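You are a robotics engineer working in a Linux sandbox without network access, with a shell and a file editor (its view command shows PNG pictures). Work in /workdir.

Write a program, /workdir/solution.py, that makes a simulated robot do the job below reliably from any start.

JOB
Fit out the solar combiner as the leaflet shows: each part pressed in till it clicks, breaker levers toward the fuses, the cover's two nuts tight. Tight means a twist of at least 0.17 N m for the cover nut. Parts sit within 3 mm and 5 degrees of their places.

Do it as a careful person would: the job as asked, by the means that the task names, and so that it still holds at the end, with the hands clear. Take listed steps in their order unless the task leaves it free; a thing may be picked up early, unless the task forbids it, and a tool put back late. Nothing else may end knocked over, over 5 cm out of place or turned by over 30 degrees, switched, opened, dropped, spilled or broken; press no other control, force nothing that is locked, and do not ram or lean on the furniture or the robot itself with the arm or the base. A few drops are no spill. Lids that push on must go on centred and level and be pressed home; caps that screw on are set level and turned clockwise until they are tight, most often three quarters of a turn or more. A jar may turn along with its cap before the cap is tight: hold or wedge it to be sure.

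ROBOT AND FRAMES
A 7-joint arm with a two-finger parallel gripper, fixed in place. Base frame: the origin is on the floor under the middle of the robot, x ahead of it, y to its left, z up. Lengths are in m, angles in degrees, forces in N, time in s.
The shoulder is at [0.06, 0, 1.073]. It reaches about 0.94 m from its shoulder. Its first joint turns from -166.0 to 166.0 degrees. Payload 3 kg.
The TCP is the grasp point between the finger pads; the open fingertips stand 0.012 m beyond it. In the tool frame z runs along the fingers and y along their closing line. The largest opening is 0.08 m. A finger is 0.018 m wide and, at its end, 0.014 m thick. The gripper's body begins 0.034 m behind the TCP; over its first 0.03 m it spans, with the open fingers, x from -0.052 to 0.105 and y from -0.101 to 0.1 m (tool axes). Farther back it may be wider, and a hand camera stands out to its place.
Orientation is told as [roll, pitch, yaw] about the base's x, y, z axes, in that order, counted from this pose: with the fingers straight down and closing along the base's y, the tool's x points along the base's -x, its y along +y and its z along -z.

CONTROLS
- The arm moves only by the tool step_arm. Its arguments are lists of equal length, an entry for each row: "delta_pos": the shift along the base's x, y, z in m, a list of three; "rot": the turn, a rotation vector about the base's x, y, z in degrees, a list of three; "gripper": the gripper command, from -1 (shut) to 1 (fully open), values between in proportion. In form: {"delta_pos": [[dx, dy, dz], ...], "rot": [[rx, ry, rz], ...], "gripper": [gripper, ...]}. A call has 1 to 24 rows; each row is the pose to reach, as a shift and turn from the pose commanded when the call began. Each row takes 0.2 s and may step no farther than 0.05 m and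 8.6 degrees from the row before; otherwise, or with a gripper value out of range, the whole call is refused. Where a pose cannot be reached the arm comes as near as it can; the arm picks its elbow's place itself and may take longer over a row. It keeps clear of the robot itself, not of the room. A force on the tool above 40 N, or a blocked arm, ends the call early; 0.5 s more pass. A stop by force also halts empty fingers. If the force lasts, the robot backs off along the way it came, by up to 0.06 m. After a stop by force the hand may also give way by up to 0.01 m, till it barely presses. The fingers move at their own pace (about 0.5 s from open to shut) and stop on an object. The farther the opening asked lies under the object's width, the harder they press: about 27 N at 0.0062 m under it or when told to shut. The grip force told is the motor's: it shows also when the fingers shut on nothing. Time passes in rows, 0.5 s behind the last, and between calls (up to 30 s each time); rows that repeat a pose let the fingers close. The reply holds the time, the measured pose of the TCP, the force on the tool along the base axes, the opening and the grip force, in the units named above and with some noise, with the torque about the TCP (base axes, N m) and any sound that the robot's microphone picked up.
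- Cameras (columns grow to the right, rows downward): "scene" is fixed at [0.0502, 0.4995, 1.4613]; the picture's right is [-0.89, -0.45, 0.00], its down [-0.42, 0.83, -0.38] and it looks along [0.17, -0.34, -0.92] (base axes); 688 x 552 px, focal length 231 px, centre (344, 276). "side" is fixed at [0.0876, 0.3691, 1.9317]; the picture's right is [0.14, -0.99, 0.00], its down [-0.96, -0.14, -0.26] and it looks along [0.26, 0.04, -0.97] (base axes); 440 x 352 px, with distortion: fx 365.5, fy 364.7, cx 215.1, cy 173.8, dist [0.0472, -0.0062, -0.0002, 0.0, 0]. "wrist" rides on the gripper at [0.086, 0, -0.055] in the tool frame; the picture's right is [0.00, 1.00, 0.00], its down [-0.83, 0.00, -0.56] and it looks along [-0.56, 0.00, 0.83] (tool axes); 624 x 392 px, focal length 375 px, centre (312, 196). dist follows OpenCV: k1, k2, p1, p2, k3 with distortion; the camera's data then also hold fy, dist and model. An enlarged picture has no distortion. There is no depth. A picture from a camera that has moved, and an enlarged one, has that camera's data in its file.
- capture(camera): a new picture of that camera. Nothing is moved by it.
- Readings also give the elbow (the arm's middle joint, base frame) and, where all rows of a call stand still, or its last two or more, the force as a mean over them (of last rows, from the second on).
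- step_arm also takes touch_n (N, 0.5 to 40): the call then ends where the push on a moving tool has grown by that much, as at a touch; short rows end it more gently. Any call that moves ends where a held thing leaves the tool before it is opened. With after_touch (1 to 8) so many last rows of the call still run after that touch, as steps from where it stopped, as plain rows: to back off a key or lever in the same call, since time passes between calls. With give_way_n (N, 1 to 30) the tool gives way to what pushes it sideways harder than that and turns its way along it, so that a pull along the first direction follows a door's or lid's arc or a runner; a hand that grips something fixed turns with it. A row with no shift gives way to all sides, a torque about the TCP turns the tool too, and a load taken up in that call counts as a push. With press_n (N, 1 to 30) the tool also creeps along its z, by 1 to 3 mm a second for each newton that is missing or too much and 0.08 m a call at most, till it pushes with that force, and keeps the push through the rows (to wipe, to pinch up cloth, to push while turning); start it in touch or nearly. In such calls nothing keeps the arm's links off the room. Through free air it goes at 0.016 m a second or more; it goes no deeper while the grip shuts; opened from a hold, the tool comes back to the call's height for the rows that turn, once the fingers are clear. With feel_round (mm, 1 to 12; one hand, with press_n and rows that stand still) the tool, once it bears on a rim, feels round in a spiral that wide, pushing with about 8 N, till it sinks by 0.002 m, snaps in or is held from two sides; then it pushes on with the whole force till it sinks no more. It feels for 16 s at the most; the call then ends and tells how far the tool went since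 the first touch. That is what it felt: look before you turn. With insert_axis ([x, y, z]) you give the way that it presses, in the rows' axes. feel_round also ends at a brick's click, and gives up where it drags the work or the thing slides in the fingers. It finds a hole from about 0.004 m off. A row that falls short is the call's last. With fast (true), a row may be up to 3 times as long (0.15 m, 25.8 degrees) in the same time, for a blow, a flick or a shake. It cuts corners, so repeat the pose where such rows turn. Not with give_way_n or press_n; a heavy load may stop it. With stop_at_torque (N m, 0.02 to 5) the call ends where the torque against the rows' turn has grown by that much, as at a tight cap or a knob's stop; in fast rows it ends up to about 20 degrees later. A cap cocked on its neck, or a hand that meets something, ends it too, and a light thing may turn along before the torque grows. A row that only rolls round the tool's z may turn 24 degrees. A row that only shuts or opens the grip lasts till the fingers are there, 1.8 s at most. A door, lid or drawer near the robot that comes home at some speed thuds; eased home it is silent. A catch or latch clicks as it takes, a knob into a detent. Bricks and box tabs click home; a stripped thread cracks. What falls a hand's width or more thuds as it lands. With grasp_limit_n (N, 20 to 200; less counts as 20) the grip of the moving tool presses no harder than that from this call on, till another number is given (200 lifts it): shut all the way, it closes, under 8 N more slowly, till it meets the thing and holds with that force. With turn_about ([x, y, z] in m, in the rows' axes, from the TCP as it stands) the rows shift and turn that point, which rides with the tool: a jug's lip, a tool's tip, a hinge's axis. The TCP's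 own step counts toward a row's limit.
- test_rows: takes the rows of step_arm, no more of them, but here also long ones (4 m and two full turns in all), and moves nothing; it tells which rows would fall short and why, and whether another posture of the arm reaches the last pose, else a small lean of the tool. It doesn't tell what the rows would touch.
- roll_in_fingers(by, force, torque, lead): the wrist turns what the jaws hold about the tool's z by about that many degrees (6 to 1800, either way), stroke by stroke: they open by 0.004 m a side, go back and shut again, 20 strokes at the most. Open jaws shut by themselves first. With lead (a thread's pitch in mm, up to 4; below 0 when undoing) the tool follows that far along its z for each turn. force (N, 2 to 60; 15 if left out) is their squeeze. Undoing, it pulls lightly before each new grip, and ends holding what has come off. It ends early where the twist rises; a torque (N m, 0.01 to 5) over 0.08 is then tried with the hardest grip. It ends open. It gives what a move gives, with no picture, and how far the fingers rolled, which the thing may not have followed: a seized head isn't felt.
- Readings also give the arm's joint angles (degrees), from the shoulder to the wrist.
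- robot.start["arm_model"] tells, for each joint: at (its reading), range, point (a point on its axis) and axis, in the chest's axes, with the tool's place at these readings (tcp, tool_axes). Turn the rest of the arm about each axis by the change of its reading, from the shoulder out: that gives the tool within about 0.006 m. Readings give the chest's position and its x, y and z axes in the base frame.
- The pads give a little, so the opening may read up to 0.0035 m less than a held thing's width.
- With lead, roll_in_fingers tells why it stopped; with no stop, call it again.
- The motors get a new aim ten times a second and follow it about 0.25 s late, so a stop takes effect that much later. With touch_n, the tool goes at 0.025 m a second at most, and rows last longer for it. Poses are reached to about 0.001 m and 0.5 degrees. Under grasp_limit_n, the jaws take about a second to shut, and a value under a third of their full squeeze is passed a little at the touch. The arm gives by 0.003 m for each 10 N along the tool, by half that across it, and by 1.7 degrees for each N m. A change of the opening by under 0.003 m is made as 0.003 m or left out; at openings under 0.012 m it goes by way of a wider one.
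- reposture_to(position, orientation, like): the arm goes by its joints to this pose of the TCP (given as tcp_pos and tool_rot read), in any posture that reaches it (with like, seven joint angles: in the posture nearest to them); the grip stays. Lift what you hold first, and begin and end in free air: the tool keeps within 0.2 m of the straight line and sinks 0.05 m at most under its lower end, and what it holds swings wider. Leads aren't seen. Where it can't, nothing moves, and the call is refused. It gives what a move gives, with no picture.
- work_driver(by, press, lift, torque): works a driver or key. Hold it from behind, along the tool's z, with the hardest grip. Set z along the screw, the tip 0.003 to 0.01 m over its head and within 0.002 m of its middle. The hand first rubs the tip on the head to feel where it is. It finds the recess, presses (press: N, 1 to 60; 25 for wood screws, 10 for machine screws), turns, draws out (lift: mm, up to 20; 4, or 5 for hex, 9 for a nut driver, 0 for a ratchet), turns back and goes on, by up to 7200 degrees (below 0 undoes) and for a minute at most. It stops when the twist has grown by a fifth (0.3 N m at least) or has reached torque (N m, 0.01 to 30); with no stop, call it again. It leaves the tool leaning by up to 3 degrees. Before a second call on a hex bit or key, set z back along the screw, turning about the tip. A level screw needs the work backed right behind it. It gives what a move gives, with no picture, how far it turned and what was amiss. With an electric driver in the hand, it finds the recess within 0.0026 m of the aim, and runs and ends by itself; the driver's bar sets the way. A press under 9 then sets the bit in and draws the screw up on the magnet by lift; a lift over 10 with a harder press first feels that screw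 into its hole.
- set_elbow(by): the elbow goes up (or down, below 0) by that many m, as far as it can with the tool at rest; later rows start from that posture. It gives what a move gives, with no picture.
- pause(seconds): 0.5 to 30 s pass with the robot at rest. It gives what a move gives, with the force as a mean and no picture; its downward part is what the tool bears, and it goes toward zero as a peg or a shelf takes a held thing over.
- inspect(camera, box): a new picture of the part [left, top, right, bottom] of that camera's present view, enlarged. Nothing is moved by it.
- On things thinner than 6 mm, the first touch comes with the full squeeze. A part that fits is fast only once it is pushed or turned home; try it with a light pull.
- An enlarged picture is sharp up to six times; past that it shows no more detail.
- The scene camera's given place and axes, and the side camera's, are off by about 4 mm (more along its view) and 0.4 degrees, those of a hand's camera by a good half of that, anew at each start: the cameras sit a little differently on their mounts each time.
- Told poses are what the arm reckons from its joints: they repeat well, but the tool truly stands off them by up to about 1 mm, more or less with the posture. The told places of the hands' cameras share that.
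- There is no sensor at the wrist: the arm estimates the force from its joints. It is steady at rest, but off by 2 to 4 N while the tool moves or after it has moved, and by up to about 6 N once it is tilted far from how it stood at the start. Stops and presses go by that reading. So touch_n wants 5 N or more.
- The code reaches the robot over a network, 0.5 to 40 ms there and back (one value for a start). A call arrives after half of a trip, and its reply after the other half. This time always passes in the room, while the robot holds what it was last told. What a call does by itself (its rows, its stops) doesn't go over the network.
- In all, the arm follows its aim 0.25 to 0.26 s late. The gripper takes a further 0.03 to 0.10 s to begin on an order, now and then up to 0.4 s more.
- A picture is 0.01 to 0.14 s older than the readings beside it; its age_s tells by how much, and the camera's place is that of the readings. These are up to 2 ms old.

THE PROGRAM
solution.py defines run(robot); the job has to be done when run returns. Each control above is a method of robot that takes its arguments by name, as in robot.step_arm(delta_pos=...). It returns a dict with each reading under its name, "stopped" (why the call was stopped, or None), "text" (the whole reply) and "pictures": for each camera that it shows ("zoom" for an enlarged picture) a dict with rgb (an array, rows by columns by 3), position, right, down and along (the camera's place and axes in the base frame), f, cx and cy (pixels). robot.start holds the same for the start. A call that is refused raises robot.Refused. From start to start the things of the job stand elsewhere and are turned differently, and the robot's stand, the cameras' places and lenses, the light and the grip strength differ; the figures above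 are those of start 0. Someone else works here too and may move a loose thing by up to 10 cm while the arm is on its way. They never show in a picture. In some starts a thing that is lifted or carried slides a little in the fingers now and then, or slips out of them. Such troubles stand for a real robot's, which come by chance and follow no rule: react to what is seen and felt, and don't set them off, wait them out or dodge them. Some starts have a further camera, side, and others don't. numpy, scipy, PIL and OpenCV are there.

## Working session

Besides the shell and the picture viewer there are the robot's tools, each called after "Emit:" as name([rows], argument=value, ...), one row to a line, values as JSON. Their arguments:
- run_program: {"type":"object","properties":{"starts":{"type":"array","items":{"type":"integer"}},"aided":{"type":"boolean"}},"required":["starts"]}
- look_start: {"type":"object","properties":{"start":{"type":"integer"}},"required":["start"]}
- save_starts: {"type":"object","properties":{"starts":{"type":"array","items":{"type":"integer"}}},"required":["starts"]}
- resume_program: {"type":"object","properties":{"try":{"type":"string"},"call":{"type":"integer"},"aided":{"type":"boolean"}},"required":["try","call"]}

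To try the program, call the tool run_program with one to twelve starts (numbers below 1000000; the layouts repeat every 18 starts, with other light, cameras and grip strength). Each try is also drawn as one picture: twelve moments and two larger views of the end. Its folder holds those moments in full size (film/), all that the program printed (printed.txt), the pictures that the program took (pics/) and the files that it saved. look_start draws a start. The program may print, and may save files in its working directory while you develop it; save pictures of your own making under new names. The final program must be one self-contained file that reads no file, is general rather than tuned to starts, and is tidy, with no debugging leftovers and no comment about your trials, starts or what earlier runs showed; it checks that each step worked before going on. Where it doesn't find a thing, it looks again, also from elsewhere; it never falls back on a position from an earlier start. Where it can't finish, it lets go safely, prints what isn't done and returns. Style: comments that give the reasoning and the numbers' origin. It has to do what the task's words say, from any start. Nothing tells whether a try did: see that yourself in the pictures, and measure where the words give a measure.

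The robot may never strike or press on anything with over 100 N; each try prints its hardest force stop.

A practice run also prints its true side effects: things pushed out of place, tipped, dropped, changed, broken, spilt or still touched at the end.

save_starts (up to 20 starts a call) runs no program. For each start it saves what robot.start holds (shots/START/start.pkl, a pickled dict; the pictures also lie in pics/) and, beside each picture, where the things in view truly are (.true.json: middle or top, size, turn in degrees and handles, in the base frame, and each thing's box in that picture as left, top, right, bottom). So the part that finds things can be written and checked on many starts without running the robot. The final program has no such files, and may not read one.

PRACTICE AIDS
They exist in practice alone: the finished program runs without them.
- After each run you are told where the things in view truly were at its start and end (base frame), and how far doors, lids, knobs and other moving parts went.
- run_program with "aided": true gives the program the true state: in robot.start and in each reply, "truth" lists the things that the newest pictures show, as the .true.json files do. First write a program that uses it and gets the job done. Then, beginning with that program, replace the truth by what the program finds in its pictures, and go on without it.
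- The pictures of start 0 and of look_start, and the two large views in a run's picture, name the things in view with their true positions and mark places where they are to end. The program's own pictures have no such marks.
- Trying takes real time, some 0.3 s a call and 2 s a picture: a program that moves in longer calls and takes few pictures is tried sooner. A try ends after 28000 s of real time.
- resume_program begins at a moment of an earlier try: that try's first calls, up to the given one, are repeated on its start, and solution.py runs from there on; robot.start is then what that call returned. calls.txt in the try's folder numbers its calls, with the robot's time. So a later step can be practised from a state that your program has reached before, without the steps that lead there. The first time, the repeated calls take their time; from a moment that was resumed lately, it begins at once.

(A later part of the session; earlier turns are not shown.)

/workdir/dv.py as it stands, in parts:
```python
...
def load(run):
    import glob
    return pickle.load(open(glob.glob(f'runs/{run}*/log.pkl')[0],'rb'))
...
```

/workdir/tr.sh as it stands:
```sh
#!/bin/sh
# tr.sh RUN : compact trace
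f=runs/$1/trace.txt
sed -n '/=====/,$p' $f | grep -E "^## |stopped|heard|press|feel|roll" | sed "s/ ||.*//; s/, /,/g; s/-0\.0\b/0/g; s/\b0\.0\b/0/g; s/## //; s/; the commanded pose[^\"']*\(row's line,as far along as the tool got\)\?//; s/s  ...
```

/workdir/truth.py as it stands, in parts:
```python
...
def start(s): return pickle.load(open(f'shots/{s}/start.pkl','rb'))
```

```bash
cd /workdir && sh tr.sh 012_start0 200 | grep -vE "^box|^hover|^grip [0-9. ]+ \[|^examined|^top|^left|^down.*True|touch_n': 6|heard: snap" | head -120
```

```text
===== 0 red plug 40
move red plug -19 70 45 False from [-315.0,-30.0,9.0]
move red plug 0 0 45 True from [-220.0,-11.0,27.0]
===== 1 green plug 76
move green plug 0 0 45 False from [-108.0,176.0,9.0]
move green plug -1 0 45 False from [-220.0,-10.0,8.0]
move green plug 50 -40 45 False from [-222.0,-6.0,8.0]
[102] t197.7  (16,[-55.8,21.7,13.9])  z0.799 F[1.2,-2.2,-3.7] w0.0 g20.8 ['row 5: the held thing left the tool']
TROUBLE the part slipped out of the fingers
LOST at [-223.0,-5.0,38.0]
move green plug 0 0 45 False from [-237.0,-9.0,9.0]
move green plug -19 70 45 False from [-220.0,-10.0,9.0]
move green plug 0 0 45 True from [-220.0,-10.0,27.0]
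===== 2 red plug 178
move red plug -30 60 45 False from [-502.0,-51.0,9.0]
move red plug 0 0 45 True from [-415.0,-11.0,26.0]
===== 3 breaker 212
move breaker 0 0 45 True from [400.0,-88.0,37.0]
===== 4 breaker 228
move breaker -1 0 45 True from [299.0,-111.0,37.0]
===== 5 breaker 244
move breaker -1 0 45 True from [197.0,-81.0,37.0]
===== 6 comb bar 259
move comb bar 0 0 20 False from [-6.0,164.0,6.0]
move comb bar 50 -40 20 True from [-219.0,-9.0,6.0]
down [-0.5,-0.1,5.0][0.1,0.1,0.1] False
PUSHED 1.8 True
===== 7 blue fuse 290
move blue fuse 0 0 14 True from [-275.0,-135.0,15.0]
===== 8 yellow fuse 302
move yellow fuse 0 0 14 True from [-314.0,-142.0,15.0]
[358] t592.3  (16,[-0.6,-0.3,-76.2]) {'touch_n': 8} z0.7639 F[-0.8,-2.9,-0.2] w0.0355 g0.0 ["row 16: TOUCH"]
===== 9 yellow fuse 315
move yellow fuse 0 0 14 True from [-236.0,-129.0,15.0]
===== 10 blue fuse 328
move blue fuse 0 0 51 False from [-355.0,-148.0,7.0]
grip 0.29 0.64 SLID [0,-0.4,5.1][-0.2,-22.3,-0.1] T [1.7,0,3.2] z 0.78 yaw -36.0
grip 0.57 0.74 SLID [1.8,0.3,1.1][0,-24.6,-0.1] T [0.6,-1.4,2.0] z 0.77 yaw -95.0
move blue fuse 0 0 14 True from [-226.0,-13.0,15.0]
TROUBLE the fingers missed the blue fuse
move blue fuse 0 0 51 False from [-228.0,-12.0,7.0]
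grip 0.65 0.78 SLID [2.9,0,-1.6][0,-0.5,0] T [2.8,-3.0,1.6] z 0.771 yaw -86.0
move blue fuse 0 0 14 True from [-367.0,-118.0,6.0]
===== 11 fuse guard 379
move fuse guard 0 0 49 True from [-292.0,140.0,26.0]
grip 0.44 0.73 SLID [0.3,0,-3.9][-0.7,-0.3,0] T [-0.5,0.8,-0.4] z 0.823 yaw -45.0
[489] t780.2  (1,[-0.5,-0.3,11.9])  z0.793 F[-1.7,-1.3,1.1] w0.0596 g0.0 ['stops so far: 1,the hardest at 40 N','row 1: the force on the tool passed its limit at 40 N (the readings are from after the 
TROUBLE row 1: the force on the tool passed its limit at 40 N (the readings are from after the stop)
===== 12 clear cover 397
move clear cover 0 0 30 True from [320.0,92.0,83.0]
[518] t821.4  (13,[1.0,-0.6,-24.9]) {'touch_n': 15} z0.8562 F[0.6,-2.1,-3.7] w0.03 g27.1 ['stops so far: 1,the hardest at 40 N',"row 11: TOUCH"]
down [0.1,0.5,0.5][0,0,-0.1] False
===== 13 cover nut 411
move cover nut -1 0 22 True from [-305.0,37.0,12.0]
[542] t850.9  (13,[0.3,0.3,-25.4]) {'touch_n': 7} z0.8651 F[-0.7,-1.5,-0.5] w0.0207 g27.2 ['stops so far: 1,the hardest at 40 N',"row 6: TOUCH"]
down [0.4,0.9,4.6][-0.4,0.5,-0.1] False
[543] t912.6 roll_in_fingers  {'by': 1800,'force': 15,'torque': 0.25,'lead': 1.25} z0.8624 F[-0.4,-1.0,-2.0] w0.0329 g0.0 ['stops so far: 1,the hardest at 40 N','fingers rolled: 1080.0','strokes: 7']
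rolled [0.2,0,1.8][-2.8,-3.8,179.4]
===== 14 cover nut 437
TROUBLE the hand stopped 4 mm and 5 degrees short
TROUBLE the hand stopped 6 mm and 6 degrees short
TROUBLE the hand stopped 7 mm and 7 degrees short
TROUBLE the hand stopped 7 mm and 7 degrees short
TROUBLE the hand stopped 16 mm and 0 degrees short
TROUBLE the hand stopped 16 mm and 0 degrees short
END Traceback (most recent call last):
    raise Trouble(f'the hand stopped {distance / MM:.0f} mm and {angle:.0f} degrees short')
<run_path>.Trouble: the hand stopped 16 mm and 0 degrees short
```

```bash
cd /workdir && sed -n 718,731p runs/012_start6/trace.txt | cut -c1-330; sed -n 752,759p runs/012_start0/trace.txt | cut -c1-330; sed -n 538,545p runs/012_start0/calls.txt | cut -c1-200; python3 - <<'E'
import pickle
s=pickle.load(open('shots/0/start.pkl','rb'))
print(s['arm_model']['range']); print(s['text'])
E
```

```text
[519] t808.7  (1, [0.5, 0.2, 0.2])  z0.8758 F[0.4, 1.3, -2.1] M[-0.12, -0.08, -0.05] w0.0205 g38.2 ['stops so far: 1, the hardest at 40 N'] || p[0.5589, 0.0581, 0.8758] r[-0.3, -19.6, -0.2] j[-23, 12, 23, 146, -47, 6, 45]
[520] t809.4  (1, [-0.2, -0.5, -0.1])  z0.8755 F[-0.1, 2.0, -1.1] M[-0.1, -0.06, -0.11] w0.0205 g37.8 ['stops so far: 1, the hardest at 40 N'] || p[0.5585, 0.0572, 0.8755] r[0.0, -19.3, 0.1] j[-24, 12, 24, 146, -45, 6, 43]
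[521] t810.1  (1, [0.2, 0.4, 0.2])  z0.8757 F[0.5, 1.6, -0.9] M[-0.13, -0.05, -0.16] w0.0205 g38.1 ['stops so far: 1, the hardest at 40 N'] || p[0.5592, 0.0573, 0.8757] r[-0.1, -19.4, 0.0] j[-24, 12, 24, 146, -45, 6, 43]
[522] capture pic 126
## grip 0.87 0.87  [0.2, 0.1, 0.2][0.3, -0.2, 0.0] true-est [0.2, 0.7, 1.1] z 0.869 yaw -172.0
## box 0.0 [0.0, 0.0, 0.0][0.0, 0.0, 0.0]
[523] t810.9  (1, [-0.6, 0.4, -2.1])  z0.8743 F[0.9, 1.4, -0.7] M[-0.12, -0.06, -0.2] w0.0205 g38.0 ['stops so far: 1, the hardest at 40 N'] || p[0.5583, 0.0582, 0.8743] r[0.1, -20.0, 0.0] j[-23, 12, 22, 146, -48, 5, 46]
[524] t811.6  (1, [0.3, -0.5, -0.7])  z0.8733 F[1.3, 2.0, -0.9] M[-0.27, 0.0, -0.09] w0.0205 g38.6 ['stops so far: 1, the hardest at 40 N'] || p[0.559, 0.0572, 0.8733] r[-0.4, -19.6, 0.1] j[-23, 12, 22, 145, -48, 6, 45]
[525] t812.5  (1, [-0.4, 0.5, 0.3])  z0.8737 F[0.7, 2.4, -1.5] M[-0.18, -0.19, -0.25] w0.0205 g38.6 ['stops so far: 1, the hardest at 40 N'] || p[0.5583, 0.0581, 0.8737] r[0.2, -19.6, 0.1] j[-24, 12, 23, 146, -47, 5, 44]
[526] t813.2  (1, [0.3, -0.4, -0.1])  z0.8739 F[0.5, 2.1, -1.7] M[-0.17, -0.18, -0.27] w0.0205 g37.9 ['stops so far: 1, the hardest at 40 N'] || p[0.5584, 0.0579, 0.8739] r[0.1, -19.6, 0.0] j[-23, 12, 23, 146, -47, 5, 44]
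[527] t815.1  (13, [0.2, -0.2, -25.3]) {'touch_n': 7} z0.8653 F[-0.1, 2.1, -1.6] M[-0.08, -0.26, 0.07] w0.0205 g37.1 ['stops so far: 1, the hardest at 40 N', "stopped in row 7: the force on the tool changed by as much as was asked; the commanded pose now lies on the row's line, as far along as the tool got"] || p[0.5584, 0.058, 
## down [-0.2, 0.1, 4.7][-0.3, -0.3, -0.0] False
[528] t877.3 roll_in_fingers  {'by': 1800, 'force': 15, 'torque': 0.25, 'lead': 1.25} z0.8637 F[-1.0, 0.1, -2.1] M[0.01, -0.09, -0.04] w0.0334 g0.1 ['stops so far: 1, the hardest at 40 N', 'fingers rolled: 680.0', 'strokes: 9'] || p[0.5596, 0.058, 0.8637] r[12.2, 15.2, -139.3] j[44, 15, -29, 146, 42, 3, 116]
## rolled [6.8, 8.6, 6.4][40.8, 24.1, -132.9]
## box 0.0 [0.0, 0.0, 0.0][0.0, 0.0, 0.0]
[538] t846.9  (1, [-0.3, 0.0, -1.8])  z0.8741 F[-1.4, -1.7, -1.4] M[0.13, 0.07, 0.08] w0.0207 g27.0 ['stops so far: 1, the hardest at 40 N'] || p[0.356, 0.5071, 0.8741] r[0.2, -1.7, 105.0] j[40, 24, 20, 120, -11, 37, -38]
[539] t847.6  (1, [-0.5, -0.1, -0.6])  z0.873 F[-0.8, -1.3, -1.6] M[0.05, 0.08, 0.05] w0.0207 g27.1 ['stops so far: 1, the hardest at 40 N'] || p[0.3548, 0.507, 0.873] r[-0.3, -1.8, 105.0] j[40, 24, 20, 120, -11, 36, -38]
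[540] t848.4  (1, [0.7, 0.0, 0.5])  z0.8728 F[-1.3, -2.0, -1.7] M[0.12, 0.04, 0.08] w0.0207 g27.5 ['stops so far: 1, the hardest at 40 N'] || p[0.3558, 0.5071, 0.8728] r[-0.3, -1.8, 105.0] j[40, 24, 20, 120, -11, 36, -38]
[541] t849.1  (1, [-0.3, -0.1, 0.7])  z0.8739 F[-0.7, -2.0, -2.5] M[0.15, 0.11, 0.0] w0.0207 g26.6 ['stops so far: 1, the hardest at 40 N'] || p[0.3552, 0.5067, 0.8739] r[0.2, -1.7, 105.5] j[40, 24, 20, 120, -11, 37, -39]
[542] t850.9  (13, [0.3, 0.3, -25.4]) {'touch_n': 7} z0.8651 F[-0.7, -1.5, -0.5] M[0.24, 0.07, -0.06] w0.0207 g27.2 ['stops so far: 1, the hardest at 40 N', "stopped in row 6: the force on the tool changed by as much as was asked; the commanded pose now lies on the row's line, as far along as the tool got"] || p[0.3552, 0.5081, 
## down [0.4, 0.9, 4.6][-0.4, 0.5, -0.1] False
[543] t912.6 roll_in_fingers  {'by': 1800, 'force': 15, 'torque': 0.25, 'lead': 1.25} z0.8624 F[-0.4, -1.0, -2.0] M[0.0, 0.14, 0.14] w0.0329 g0.0 ['stops so far: 1, the hardest at 40 N', 'fingers rolled: 1080.0', 'strokes: 7'] || p[0.3552, 0.5078, 0.8624] r[0.2, 1.3, -75.5] j[90, 28, -30, 119, 24, 38, 119]
538 846.9 s step_arm
539 847.6 s step_arm
540 848.4 s step_arm
541 849.1 s step_arm
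542 850.9 s step_arm
543 912.6 s roll_in_fingers
544 913.5 s step_arm
545 915.1 s step_arm
[[-164.0, 164.0], [-99.0, 99.0], [-164.0, 164.0], [6.0, 174.0], [-164.0, 164.0], [-33.0, 179.0], [-209.0, 119.0]]
t: 0.0
tcp_pos: [0.404, 0.0737, 1.1305]
tool_rot: [0.1, -0.1, 0.0]
ft_force: [0.0, 0.0, 0.0]
moment: [0.0, 0.0, 0.0]
width: 0.0799
grip_force: 0.1
joint angles: [10.0, -37.6, 1.7, 145.1, 1.2, 72.5, 11.0]
elbow: [-0.0661, -0.0202, 1.374]
chest position: [0.0001, -0.0002, 1.073]
chest axes: [[1.0, 0.0, 0.0], [0.0, 1.0, 0.0], [0.0, 0.0, 1.0]]
```

```bash
cd /workdir && cat > solution.py <<'E'
def run(robot):
    print(sorted(robot.start.keys()))
    for k in range(4):
        r=robot.roll_in_fingers(by=1800,force=15,torque=0.25,lead=1.0)
        print(r['stopped'],'|',[l for l in r['text'].split('\n') if not l.startswith(('chest','elbow'))], [k for k in r if k not in robot.start])
        if r['stopped']: break
E
```

```text
(no output)
```

Emit:
resume_program(try="012_start0", call=542, aided=true)

```text
start 0: the program ran to its end; ended at 988 s after 2 calls; force stops 1, the hardest at 40 N; side effects: none; picture: runs/013_start0/film.png
truly, at the start (base frame, m): clear cover middle [0.718, 0.274, 0.787], turned -38.0 degrees; blue string fuse middle [0.072, 0.58, 0.755], turned -35.0 degrees; yellow string fuse middle [0.105, 0.557, 0.755], turned -35.0 degrees; yellow string fuse middle [0.171, 0.511, 0.755], turned -35.0 degrees; blue string fuse middle [0.138, 0.534, 0.755], turned -35.0 degrees; fuse guard middle [0.32, 0.74, 0.766], turned -67.0 degrees; red surge plug middle [0.183, 0.636, 0.749], turned 110.0 degrees; circuit breaker middle [0.51, 0.239, 0.777], turned -34.0 degrees; green surge plug middle [0.474, 0.635, 0.749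], turned 36.0 degrees; circuit breaker middle [0.561, 0.146, 0.777], turned -44.0 degrees; red surge plug middle [0.037, 0.753, 0.749], turned 72.0 degrees; circuit breaker middle [0.649, 0.09, 0.777], turned -37.0 degrees; comb bar middle [0.539, 0.555, 0.746], turned 95.0 degrees; cover nut middle [0.238, 0.675, 0.752], turned -97.0 degrees; cover nut middle [0.601, 0.498, 0.752], turned -116.0 degrees
truly, at the end (base frame, m): clear cover middle [0.428, 0.435, 0.814], turned 135.0 degrees; blue string fuse middle [0.425, 0.364, 0.767], turned -45.0 degrees; yellow string fuse middle [0.38, 0.41, 0.767], turned -45.0 degrees; yellow string fuse middle [0.403, 0.387, 0.767], turned -45.0 degrees; blue string fuse middle [0.358, 0.432, 0.767], turned -45.0 degrees; fuse guard middle [0.391, 0.398, 0.772], turned -45.0 degrees; red surge plug middle [0.409, 0.511, 0.783], turned 135.0 degrees; circuit breaker middle [0.503, 0.416, 0.793], turned -45.0 degrees; green surge plug middle [0.425, 0.495, 0.783], turned 135.0 degrees; circuit breaker middle [0.488, 0.431, 0.793], turned -45.0 degrees; red surge plug middle [0.439, 0.48, 0.783], turned 135.0 degrees; circuit breaker middle [0.473, 0.446, 0.793], turned -45.0 degrees; comb bar middle [0.51, 0.453, 0.813], turned 136.0 degrees; cover nut middle [0.355, 0.508, 0.852], turned -70.0 degrees; cover nut middle [0.601, 0.498, 0.752], turned -116.0 degrees; fuse board middle [0.234, 0.467, 0.749], turned -86.0 degrees
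['arm_model', 'chest axes', 'chest position', 'elbow', 'ft_force', 'grip_force', 'joint angles', "joints allow a turn about the tool's z of", 'moment', 'pictures', 'stopped', 'stopped in row 6', 'stops so far', 't', 'tcp_pos', 'text', 'tool_rot', 'truth', 'width']
None | ['t: 912.6', 'tcp_pos: [0.3555, 0.5079, 0.8626]', 'tool_rot: [0.0, 1.3, -75.5]', 'ft_force: [-0.7, -1.3, -2.4]', 'mean force: [-0.68, -1.22, -1.87]', 'moment: [0.05, 0.08, 0.07]', 'width: 0.0329', 'grip_force: 0.0', 'joint angles: [90.1, 27.7, -30.7, 119.1, 24.0, 38.2, 118.8]', 'stops so far: 1, the hardest at 40 N', 'fingers rolled: 1080.0', 'strokes: 7'] ['mean force', 'fingers rolled', 'strokes']
it turns too hard, or the strokes slip, at about 0.24 N m | ['t: 988.2', 'tcp_pos: [0.3556, 0.5078, 0.8598]', 'tool_rot: [1.1, 0.8, -47.2]', 'ft_force: [-1.4, -1.6, -2.5]', 'mean force: [-1.43, -1.56, -2.44]', 'moment: [0.11, 0.03, 0.04]', 'width: 0.034', 'grip_force: 0.0', 'joint angles: [84.4, 26.4, -24.6, 119.8, 18.9, 36.2, 94.1]', 'stops so far: 1, the hardest at 40 N', 'fingers rolled: 1040.0', 'strokes: 8', 'stopped: it turns too hard, or the strokes slip, at about 0.24 N m'] ['mean force', 'fingers rolled', 'strokes']
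```

```bash
cd /workdir && sh tr.sh 012_start6 220 | grep -vE "^box|^hover|^grip [0-9. ]+ \[|^examined|^top|^left|^down.*True|touch_n': 6|heard: snap" | sed "s/'stops so far: 1,the hardest at 40 N',//" | head -70; grep -n "NOCLICK" runs/012_start*/trace.txt
```

```text
===== 0 red plug 42
NOPLAN red plug
move red plug -1 0 45 False from [-531.0,50.0,8.0]
move red plug -19 70 45 False from [-385.0,-9.0,9.0]
move red plug 0 0 45 True from [-385.0,-11.0,27.0]
===== 1 green plug 104
move green plug 49 -40 45 False from [-440.0,65.0,9.0]
grip 0.7 0.82 SLID [-5.2,-0.1,1.6][-0.1,17.3,0] T [-0.7,-2.7,0.2] z 0.788 yaw -20.0
move green plug -20 70 45 False from [-422.0,29.0,9.0]
move green plug 0 0 45 True from [-415.0,33.0,27.0]
===== 2 red plug 164
move red plug 0 0 45 False from [-87.0,158.0,9.0]
move red plug -19 70 45 False from [-416.0,51.0,9.0]
grip 0.61 0.71 SLID [3.8,0,3.4][-0.1,-3.1,-0.2] T [0.5,0.5,-1.3] z 0.789 yaw 140.0
move red plug 0 0 45 True from [-413.0,51.0,27.0]
===== 3 breaker 211
move breaker 0 0 45 True from [361.0,-140.0,37.0]
[227] t389.4  (14,[-0.2,-0.3,-27.2]) {'touch_n': 26} z0.8246 F[-3.4,-0.2,2.8] w0.0449 g37.4 ["row 11: TOUCH"]
down [0.1,0.6,7.1][0.4,0.1,-0.1] False
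FELT [-0.6,0.5,-0.7][0.7,1.2,0.2] True
===== 4 breaker 231
move breaker 0 0 45 True from [274.0,-125.0,37.0]
===== 5 breaker 247
move breaker 0 0 45 True from [213.0,-128.0,37.0]
===== 6 comb bar 262
move comb bar 0 0 43 False from [-164.0,-34.0,6.0]
move comb bar 50 -40 20 True from [-415.0,50.0,6.0]
down [-0.6,-0.2,5.8][0.1,0.2,0.4] False
PUSHED 1.3 True
===== 7 blue fuse 291
move blue fuse 0 0 14 True from [-278.0,-112.0,15.0]
[353] t577.3  (16,[0.3,0.1,-31.6]) {'touch_n': 26} z0.7775 F[-0.8,0,1.4] w0.0127 g38.1 ["row 15: TOUCH"]
down [-0.1,-0.1,2.2][-0.3,-0.1,0.1] False
PUSHED 0.4 True
===== 8 yellow fuse 307
move yellow fuse 0 0 14 True from [-319.0,-113.0,15.0]
[388] t628.5  (16,[0.4,-0.2,-30.7]) {'touch_n': 26} z0.7777 F[-2.4,-0.4,0.6] w0.0127 g38.2 ["row 14: TOUCH"]
down [0.2,0.1,2.6][0.8,0.1,0.2] False
[396] t640.8  (14,[-0.2,0.8,-27.3]) {'touch_n': 30} z0.7901 F[-4.5,2.8,4.0] w0.0 g29.8 ["row 12: TOUCH"]
PUSHED 4.6 False
[403] t649.4  (14,[0.1,0.9,-27.1]) {'touch_n': 30} z0.7901 F[-0.8,-0.8,0.6] w0.0 g29.7 ["row 13: TOUCH"]
PUSHED 4.6 False
NOCLICK
===== 9 yellow fuse 328
move yellow fuse 0 0 14 True from [-239.0,-111.0,15.0]
===== 10 blue fuse 345
move blue fuse 0 0 14 True from [-358.0,-114.0,15.0]
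===== 11 fuse guard 359
move fuse guard 0 0 49 True from [-280.0,18.0,26.0]
===== 12 clear cover 375
move clear cover 0 0 30 True from [332.0,66.0,84.0]
[501] t783.5  (12,[-0.5,-0.3,-23.4]) {'touch_n': 15} z0.8554 F[-0.3,-0.4,-2.4] w0.0299 g38.0 ["row 10: TOUCH"]
down [-0.9,0.4,-0.1][0,0.3,0] False
===== 13 cover nut 391
move cover nut -21 -20 22 True from [-37.0,-169.0,12.0]
[527] t815.1  (13,[0.2,-0.2,-25.3]) {'touch_n': 7} z0.8653 F[-0.1,2.1,-1.6] w0.0205 g37.1 ["row 7: TOUCH"]
down [-0.2,0.1,4.7][-0.3,-0.3,0] False
[528] t877.3 roll_in_fingers  {'by': 1800,'force': 15,'torque': 0.25,'lead': 1.25} z0.8637 F[-1.0,0.1,-2.1] w0.0334 g0.1 ['fingers rolled: 680.0','strokes: 9']
rolled [6.8,8.6,6.4][40.8,24.1,-132.9]
===== 14 cover nut 416
TROUBLE the hand stopped 10 mm and 5 degrees short
TROUBLE the hand stopped 15 mm and 7 degrees short
TROUBLE the hand stopped 13 mm and 6 degrees short
TROUBLE the hand stopped 12 mm and 6 degrees short
TROUBLE the hand stopped 13 mm and 6 degrees short
TROUBLE the hand stopped 13 mm and 7 degrees short
END Traceback (most recent call last):
    raise Trouble(f'the hand stopped {distance / MM:.0f} mm and {angle:.0f} degrees short')
<run_path>.Trouble: the hand stopped 13 mm and 7 degrees short
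runs/012_start6/trace.txt:551:## NOCLICK
```

```bash
cd /workdir && sed -n 515,553p runs/012_start6/trace.txt | cut -c1-260 | sed "s/'stops so far: 1, the hardest at 40 N', \?//; s/; the commanded.*got//"; for r in 012_start0 012_start6 010_start2; do grep -E "^## down" runs/$r/trace.txt | cut -c9-; echo; done
```

```text
[376] t618.0  (9, [-5.2, -82.2, -56.6])  z0.8155 F[-0.7, 1.1, -0.7] M[-0.09, -0.09, 0.05] w0.0126 g37.6 ['stops so far: 1, the hardest at 40 N'] || p[0.5068, -0.0285, 0.8155] r[0.2, 0.3, -0.1] j[24, 16, -24, 146, 19, 21, -17]
[377] t618.9 set_elbow  {'by': 0.15} z0.8164 F[-1.1, 1.0, -0.6] M[-0.04, -0.16, 0.0] w0.0126 g38.5 ['out of reach, approached as far as the arm can: row 1', 'stops so far: 1, the hardest at 40 N'] || p[0.5071, -0.0284, 0.8164] r[0.2, 0.3, -0.6] j[24, 16, -24, 
[378] capture pic 95
## grip 0.85 0.85  [0.3, 0.1, -0.4][-0.1, -0.0, 0.3] true-est [0.3, 0.9, 0.6] z 0.808 yaw 90.0
## box 0.85 [-0.3, 0.1, -0.4][0.0, -0.0, 0.0]
[379] t620.0  (3, [0.6, -0.4, -20.4])  z0.7962 F[-0.4, 1.6, -0.2] M[-0.31, -0.16, 0.18] w0.0126 g38.2 ['stops so far: 1, the hardest at 40 N'] || p[0.5077, -0.0292, 0.7962] r[0.4, -0.4, -0.1] j[21, 19, -20, 146, 24, 17, -21]
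[380] t620.7  (1, [0.0, 0.4, -0.2])  z0.7959 F[-0.8, 1.8, -0.3] M[-0.28, -0.21, 0.12] w0.0126 g38.0 ['stops so far: 1, the hardest at 40 N'] || p[0.5074, -0.0292, 0.7959] r[-0.1, -0.1, -0.1] j[21, 19, -21, 145, 23, 18, -20]
[381] t621.4  (1, [0.3, 0.4, 0.1])  z0.7957 F[-0.4, 1.7, -0.6] M[-0.32, -0.19, 0.06] w0.0126 g37.4 ['stops so far: 1, the hardest at 40 N'] || p[0.5081, -0.0285, 0.7957] r[-0.1, -0.1, -0.1] j[22, 20, -21, 145, 23, 18, -20]
[382] t622.2  (1, [-0.4, -0.3, 0.3])  z0.7956 F[-0.8, 1.6, -0.6] M[-0.31, -0.26, 0.08] w0.0126 g38.1 ['stops so far: 1, the hardest at 40 N'] || p[0.508, -0.0285, 0.7956] r[-0.1, -0.1, -0.6] j[22, 20, -21, 145, 23, 18, -20]
[383] capture pic 96
## grip 0.85 0.85  [-0.0, 0.2, -0.2][-0.3, -0.0, -0.1] true-est [-0.5, 0.8, 0.2] z 0.787 yaw 90.0
## box 0.89 [-0.5, 0.0, -0.2][0.0, 0.0, -0.1]
[384] t622.9  (1, [-0.5, -0.3, -1.5])  z0.7944 F[-1.5, 1.2, -0.9] M[-0.36, -0.22, 0.09] w0.0126 g38.1 ['stops so far: 1, the hardest at 40 N'] || p[0.5072, -0.0295, 0.7944] r[-0.1, -0.1, -0.1] j[21, 20, -21, 145, 23, 17, -20]
[385] t623.6  (1, [0.3, 0.7, -0.3])  z0.7947 F[-1.8, 1.3, -0.6] M[-0.26, -0.26, 0.07] w0.0126 g38.5 ['stops so far: 1, the hardest at 40 N'] || p[0.5079, -0.0284, 0.7947] r[0.1, -0.8, 0.4] j[20, 20, -20, 146, 24, 16, -22]
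[386] t624.4  (1, [-0.4, -0.4, -0.6])  z0.7937 F[-1.0, 1.3, -0.8] M[-0.19, -0.18, -0.13] w0.0126 g38.3 ['stops so far: 1, the hardest at 40 N'] || p[0.507, -0.0287, 0.7937] r[-0.1, -0.1, -0.1] j[21, 20, -20, 145, 23, 17, -20]
[387] t625.1  (1, [0.5, -0.1, 0.4])  z0.7938 F[-1.2, 1.3, -0.9] M[-0.18, -0.19, -0.12] w0.0126 g38.3 ['stops so far: 1, the hardest at 40 N'] || p[0.5071, -0.0286, 0.7938] r[-0.1, -0.1, -0.1] j[21, 20, -20, 145, 23, 17, -20]
[388] t628.5  (16, [0.4, -0.2, -30.7]) {'touch_n': 26} z0.7777 F[-2.4, -0.4, 0.6] M[0.04, -0.32, 0.0] w0.0127 g38.2 ["stopped in row 14: the force on the tool changed by as much as was asked; the commanded pose now lies 
## down [0.2, 0.1, 2.6][0.8, 0.1, 0.2] False
[389] t629.7  (1, [0.0, 0.0, 0.0])  z0.7778 F[-2.6, -0.7, -0.1] M[0.12, -0.43, 0.08] w0.0168 g0.1 ['stops so far: 1, the hardest at 40 N'] || p[0.5076, -0.0291, 0.7778] r[0.3, -0.7, 0.2] j[18, 22, -16, 145, 27, 14, -24]
[390] t631.2  (5, [0.0, 0.0, 60.0])  z0.8372 F[0.2, 0.5, 0.6] M[-0.05, 0.06, -0.14] w0.0168 g0.1 ['stops so far: 1, the hardest at 40 N'] || p[0.5076, -0.0294, 0.8372] r[0.3, -0.7, 0.2] j[25, 12, -26, 147, 15, 22, -15]
[391] t634.8  (15, [0.1, 0.0, -21.7])  z0.8151 F[-1.1, -0.3, -0.8] M[0.1, -0.2, 0.07] w0.0 g29.3 ['stops so far: 1, the hardest at 40 N'] || p[0.5081, -0.0295, 0.8151] r[0.0, 0.0, 90.0] j[6, 15, -8, 147, 6, 19, -98]
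[392] t635.7  (2, [-0.4, 0.1, -14.6])  z0.8012 F[-2.0, 1.0, -1.3] M[-0.01, -0.31, 0.11] w0.0 g29.3 ['stops so far: 1, the hardest at 40 N'] || p[0.5077, -0.0285, 0.8012] r[0.0, 0.0, 90.0] j[8, 17, -10, 146, 9, 17, -100]
[393] t636.4  (1, [0.0, -0.9, -0.7])  z0.7998 F[-1.7, 1.1, -1.3] M[-0.09, -0.13, 0.05] w0.0 g29.4 ['stops so far: 1, the hardest at 40 N'] || p[0.5079, -0.0303, 0.7998] r[0.1, 0.0, 90.0] j[7, 17, -9, 146, 10, 17, -101]
[394] t637.1  (1, [-0.2, 0.9, 0.7])  z0.8008 F[-0.8, 1.5, -1.5] M[-0.13, -0.08, -0.03] w0.0 g29.4 ['stops so far: 1, the hardest at 40 N'] || p[0.5074, -0.0286, 0.8008] r[0.0, 0.0, 90.0] j[8, 17, -10, 146, 9, 17, -100]
[395] t637.8  (1, [0.3, -0.8, -0.3])  z0.8008 F[-0.9, 1.6, -1.2] M[-0.18, -0.04, -0.05] w0.0 g29.0 ['stops so far: 1, the hardest at 40 N'] || p[0.5079, -0.0302, 0.8008] r[0.0, 0.0, 90.0] j[7, 17, -10, 146, 9, 17, -101]
[396] t640.8  (14, [-0.2, 0.8, -27.3]) {'touch_n': 30} z0.7901 F[-4.5, 2.8, 4.0] M[0.08, -0.36, -0.03] w0.0 g29.8 ["stopped in row 12: the force on the tool changed by as much as was asked; the commanded pose now lies on
[397] t642.1  (4, [0.1, 0.4, 45.4])  z0.8348 F[-1.4, 1.4, -0.9] M[-0.18, -0.23, -0.11] w0.0 g29.4 ['stops so far: 1, the hardest at 40 N'] || p[0.5069, -0.0293, 0.8348] r[0.1, 0.2, 90.1] j[9, 11, -12, 147, 5, 22, -98]
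## PUSHED 4.6 False
[398] t643.2  (3, [0.8, -0.1, -19.3])  z0.8157 F[-1.5, -0.1, -1.7] M[-0.08, -0.29, -0.02] w0.0 g29.6 ['stops so far: 1, the hardest at 40 N'] || p[0.5084, -0.0292, 0.8157] r[0.2, -0.2, 90.1] j[8, 15, -10, 146, 8, 20, -100]
[399] t644.2  (2, [-0.7, -0.2, -15.2])  z0.8004 F[-0.9, -1.0, -1.1] M[0.08, -0.13, 0.02] w0.0 g29.7 ['stops so far: 1, the hardest at 40 N'] || p[0.5078, -0.0301, 0.8004] r[-0.1, 0.0, 90.0] j[7, 17, -9, 146, 9, 17, -100]
[400] t644.9  (1, [-0.1, 0.7, 0.1])  z0.8006 F[-0.4, -1.4, -1.5] M[0.06, -0.07, -0.04] w0.0 g29.2 ['stops so far: 1, the hardest at 40 N'] || p[0.5083, -0.029, 0.8006] r[-0.1, 0.0, 90.1] j[7, 17, -9, 146, 9, 17, -100]
[401] t645.6  (1, [-0.6, -0.4, -0.1])  z0.8004 F[-0.4, -1.3, -1.5] M[0.08, -0.04, -0.07] w0.0 g30.0 ['stops so far: 1, the hardest at 40 N'] || p[0.5071, -0.0289, 0.8004] r[-0.1, 0.0, 90.1] j[7, 17, -9, 146, 9, 17, -100]
[402] t646.3  (1, [0.6, -0.5, 0.1])  z0.8006 F[-0.3, -0.8, -1.0] M[0.07, 0.05, -0.11] w0.0 g29.5 ['stops so far: 1, the hardest at 40 N'] || p[0.5076, -0.0303, 0.8006] r[0.3, -0.2, 89.5] j[7, 17, -9, 146, 9, 18, -100]
[403] t649.4  (14, [0.1, 0.9, -27.1]) {'touch_n': 30} z0.7901 F[-0.8, -0.8, 0.6] M[0.13, -0.08, 0.08] w0.0 g29.7 ["stopped in row 13: the force on the tool changed by as much as was asked; the commanded pose now lies on 
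[404] t650.7  (4, [-0.3, 0.0, 45.4])  z0.8352 F[-0.4, 0.1, -1.3] M[0.11, -0.08, -0.19] w0.0 g29.6 ['stops so far: 1, the hardest at 40 N'] || p[0.5068, -0.0292, 0.8352] r[0.2, -0.1, 90.1] j[8, 11, -10, 147, 6, 22, -98]
## PUSHED 4.6 False
## NOCLICK
[405] capture pic 97
## left true-est [-0.4, 0.3, 3.5] z 0.77 yaw 91.0
[0.5, 0.1, -1.5][0.1, 0.1, -0.0] True
[0.0, 0.1, -0.4][0.1, -0.1, -0.0] True
[0.2, -0.3, -1.3][-0.2, 0.3, -0.1] True
[-0.1, 0.1, -0.7][0.3, 0.1, 0.1] True
[0.3, -0.0, -0.4][0.2, -0.1, -0.1] True
[0.3, -0.2, -0.5][0.0, -0.1, 0.0] True
[-0.5, -0.1, 5.0][0.1, 0.1, 0.1] False
[-0.4, -0.3, 0.0][-0.3, -0.2, 0.1] True
[0.0, -0.5, 0.1][-0.6, 0.0, -0.0] True
[0.6, -0.6, 0.5][0.0, 0.2, 0.1] True
[0.3, -1.0, -2.1][-0.2, 0.1, -0.0] True
[0.2, 0.2, -0.1][-0.3, -0.1, 0.1] True
[0.1, 0.5, 0.5][0.0, -0.0, -0.1] False
[0.4, 0.9, 4.6][-0.4, 0.5, -0.1] False

[-0.2, -0.3, -1.0][-0.1, 0.0, -0.3] True
[0.9, -0.3, -0.7][0.0, -0.2, -0.1] True
[0.1, -0.1, -0.4][0.0, -0.2, -0.2] True
[0.1, 0.6, 7.1][0.4, 0.1, -0.1] False
[-0.1, -0.2, -1.3][-0.2, -0.0, -0.0] True
[0.3, 0.5, -1.5][0.2, -0.1, -0.2] True
[-0.6, -0.2, 5.8][0.1, 0.2, 0.4] False
[-0.1, -0.1, 2.2][-0.3, -0.1, 0.1] False
[0.2, 0.1, 2.6][0.8, 0.1, 0.2] False
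[0.2, 0.8, 0.1][-0.2, 0.2, -0.0] True
[0.2, -0.6, 0.2][-0.0, 0.2, -0.1] True
[0.4, 0.3, -0.1][-0.5, 0.1, -0.0] True
[-0.9, 0.4, -0.1][0.0, 0.3, 0.0] False
[-0.2, 0.1, 4.7][-0.3, -0.3, -0.0] False

[0.3, 0.6, 6.3][0.2, 0.1, 0.1]
[0.6, -0.2, 9.6][0.2, 0.0, 0.2]
[-0.6, 0.2, 0.6][0.0, -0.0, -0.4]
[-0.9, -0.0, 7.0][-0.0, -0.0, 0.1]
[-0.9, 0.1, 0.8][-0.0, 0.2, -0.1]
[0.2, 0.5, 6.2][0.1, 0.1, 0.1]
[0.1, 0.2, 6.2][-0.2, 0.2, 0.1]
[-0.1, 0.3, 6.8][-0.4, -0.0, -0.1]
[0.1, -0.6, 5.1][-0.1, 0.1, -0.1]
[-0.1, -1.0, 3.5][-0.2, -0.0, -0.1]
[-0.2, 0.7, -0.2][0.4, -0.1, 0.0]
[-0.4, -0.4, 2.7][-0.2, 0.2, -0.0]
[0.3, 0.2, 8.4][0.3, 0.2, -0.1]
[0.0, 0.2, 7.7][0.1, 0.0, -0.1]
```

```bash
cd /workdir && cat > solution.py <<'E'
def run(robot):
    def show(t,r): print(t,r['tcp_pos'],r['ft_force'],r.get('mean force'),r['moment'],r['stopped'],[l for l in r['text'].split('\n') if 'heard' in l or 'press' in l],[(x['centre']) for x in r.get('truth',[]) if 'yellow' in x['name']][:0])
    for n in (12,18,24,30):
        r=robot.step_arm(delta_pos=[[0,0,0]]*6,rot=[[0,0,0]]*6,gripper=[-1]*6,press_n=n); show(n,r)
        if 'snap' in r['text']: return
    r=robot.step_arm(delta_pos=[[0,0,0]]*6,rot=[[0,0,0]]*6,gripper=[-1]*6,press_n=30,give_way_n=2); show('give',r)
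    if 'snap' in r['text']: return
    r=robot.step_arm(delta_pos=[[0,0,0]]*6,rot=[[0,0,0]]*6,gripper=[-1]*6,press_n=30,feel_round=2); show('feel',r)
E
```

```text
(no output)
```

Emit:
resume_program(try="012_start6", call=388)

```text
start 6: the program ran to its end; ended at 644 s after 6 calls; force stops 1, the hardest at 40 N; side effects: comb fuse1 is still touched; picture: runs/014_start6/film.png
truly, at the start (base frame, m): clear cover middle [0.626, -0.377, 0.787], turned -101.0 degrees; blue string fuse middle [0.447, 0.314, 0.755], turned -89.0 degrees; yellow string fuse middle [0.448, 0.274, 0.755], turned -89.0 degrees; yellow string fuse middle [0.45, 0.194, 0.755], turned -89.0 degrees; blue string fuse middle [0.449, 0.234, 0.755], turned -89.0 degrees; fuse guard middle [0.578, 0.235, 0.766], turned 161.0 degrees; red surge plug middle [0.609, 0.485, 0.749], turned -163.0 degrees; circuit breaker middle [0.432, -0.258, 0.777], turned -54.0 degrees; green surge plug middle [0.625, 0.395, 0.749], turned 97.0 degrees; circuit breaker middle [0.436, -0.32, 0.777], turned -101.0 degrees; red surge plug middle [0.718, 0.043, 0.749], turned 168.0 degrees; circuit breaker middle [0.421, -0.406, 0.777], turned -67.0 degrees; comb bar middle [0.526, 0.119, 0.748], turned -56.0 degrees; cover nut middle [0.391, -0.008, 0.752], turned -142.0 degrees; cover nut middle [0.474, 0.389, 0.752], turned -19.0 degrees
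truly, at the end (base frame, m): clear cover middle [0.626, -0.377, 0.787], turned -101.0 degrees; blue string fuse middle [0.447, 0.314, 0.755], turned -89.0 degrees; yellow string fuse middle [0.508, -0.029, 0.767], turned 90.0 degrees; yellow string fuse middle [0.45, 0.194, 0.755], turned -89.0 degrees; blue string fuse middle [0.508, 0.003, 0.767], turned -90.0 degrees; fuse guard middle [0.578, 0.235, 0.766], turned 161.0 degrees; red surge plug middle [0.6, 0.022, 0.783], turned 89.0 degrees; circuit breaker middle [0.6, -0.112, 0.793], turned -90.0 degrees; green surge plug middle [0.6, 0.0, 0.783], turned 90.0 degrees; circuit breaker middle [0.6, -0.091, 0.793], turned -90.0 degrees; red surge plug middle [0.6, -0.022, 0.783], turned -90.0 degrees; circuit breaker middle [0.6, -0.069, 0.793], turned -90.0 degrees; comb bar middle [0.631, -0.091, 0.813], turned -90.0 degrees; cover nut middle [0.391, -0.008, 0.752], turned -142.0 degrees; cover nut middle [0.474, 0.389, 0.752], turned -19.0 degrees; fuse board middle [0.449, 0.227, 0.749], turned -89.0 degrees
12 [0.5075, -0.0291, 0.7772] [-6.8, 0.1, 11.4] [-6.67, 0.05, 10.61] [0.08, -0.41, 0.06] None [] []
18 [0.5075, -0.0291, 0.7772] [-9.5, 0.3, 19.6] [-8.84, 0.26, 17.53] [0.09, -0.37, 0.03] None [] []
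24 [0.5075, -0.0291, 0.7772] [-11.2, 0.6, 25.0] [-10.73, 0.45, 23.59] [0.08, -0.36, 0.04] None [] []
30 [0.5076, -0.029, 0.7768] [-12.5, 0.7, 29.4] [-12.36, 0.57, 28.9] [0.12, -0.38, 0.06] None [] []
give [0.5075, -0.029, 0.7766] [-4.7, -1.3, 30.0] [-5.42, -1.0, 29.15] [0.08, -0.41, 0.05] None [] []
feel [0.5073, -0.029, 0.7735] [-2.9, -0.8, 1.3] [0.17, -1.42, 9.2] [-0.02, -0.31, 0.04] stopped in row 6: it sank and bears again, or is held from two sides; the commanded pose is now the measured one ['heard: snap'] []
```

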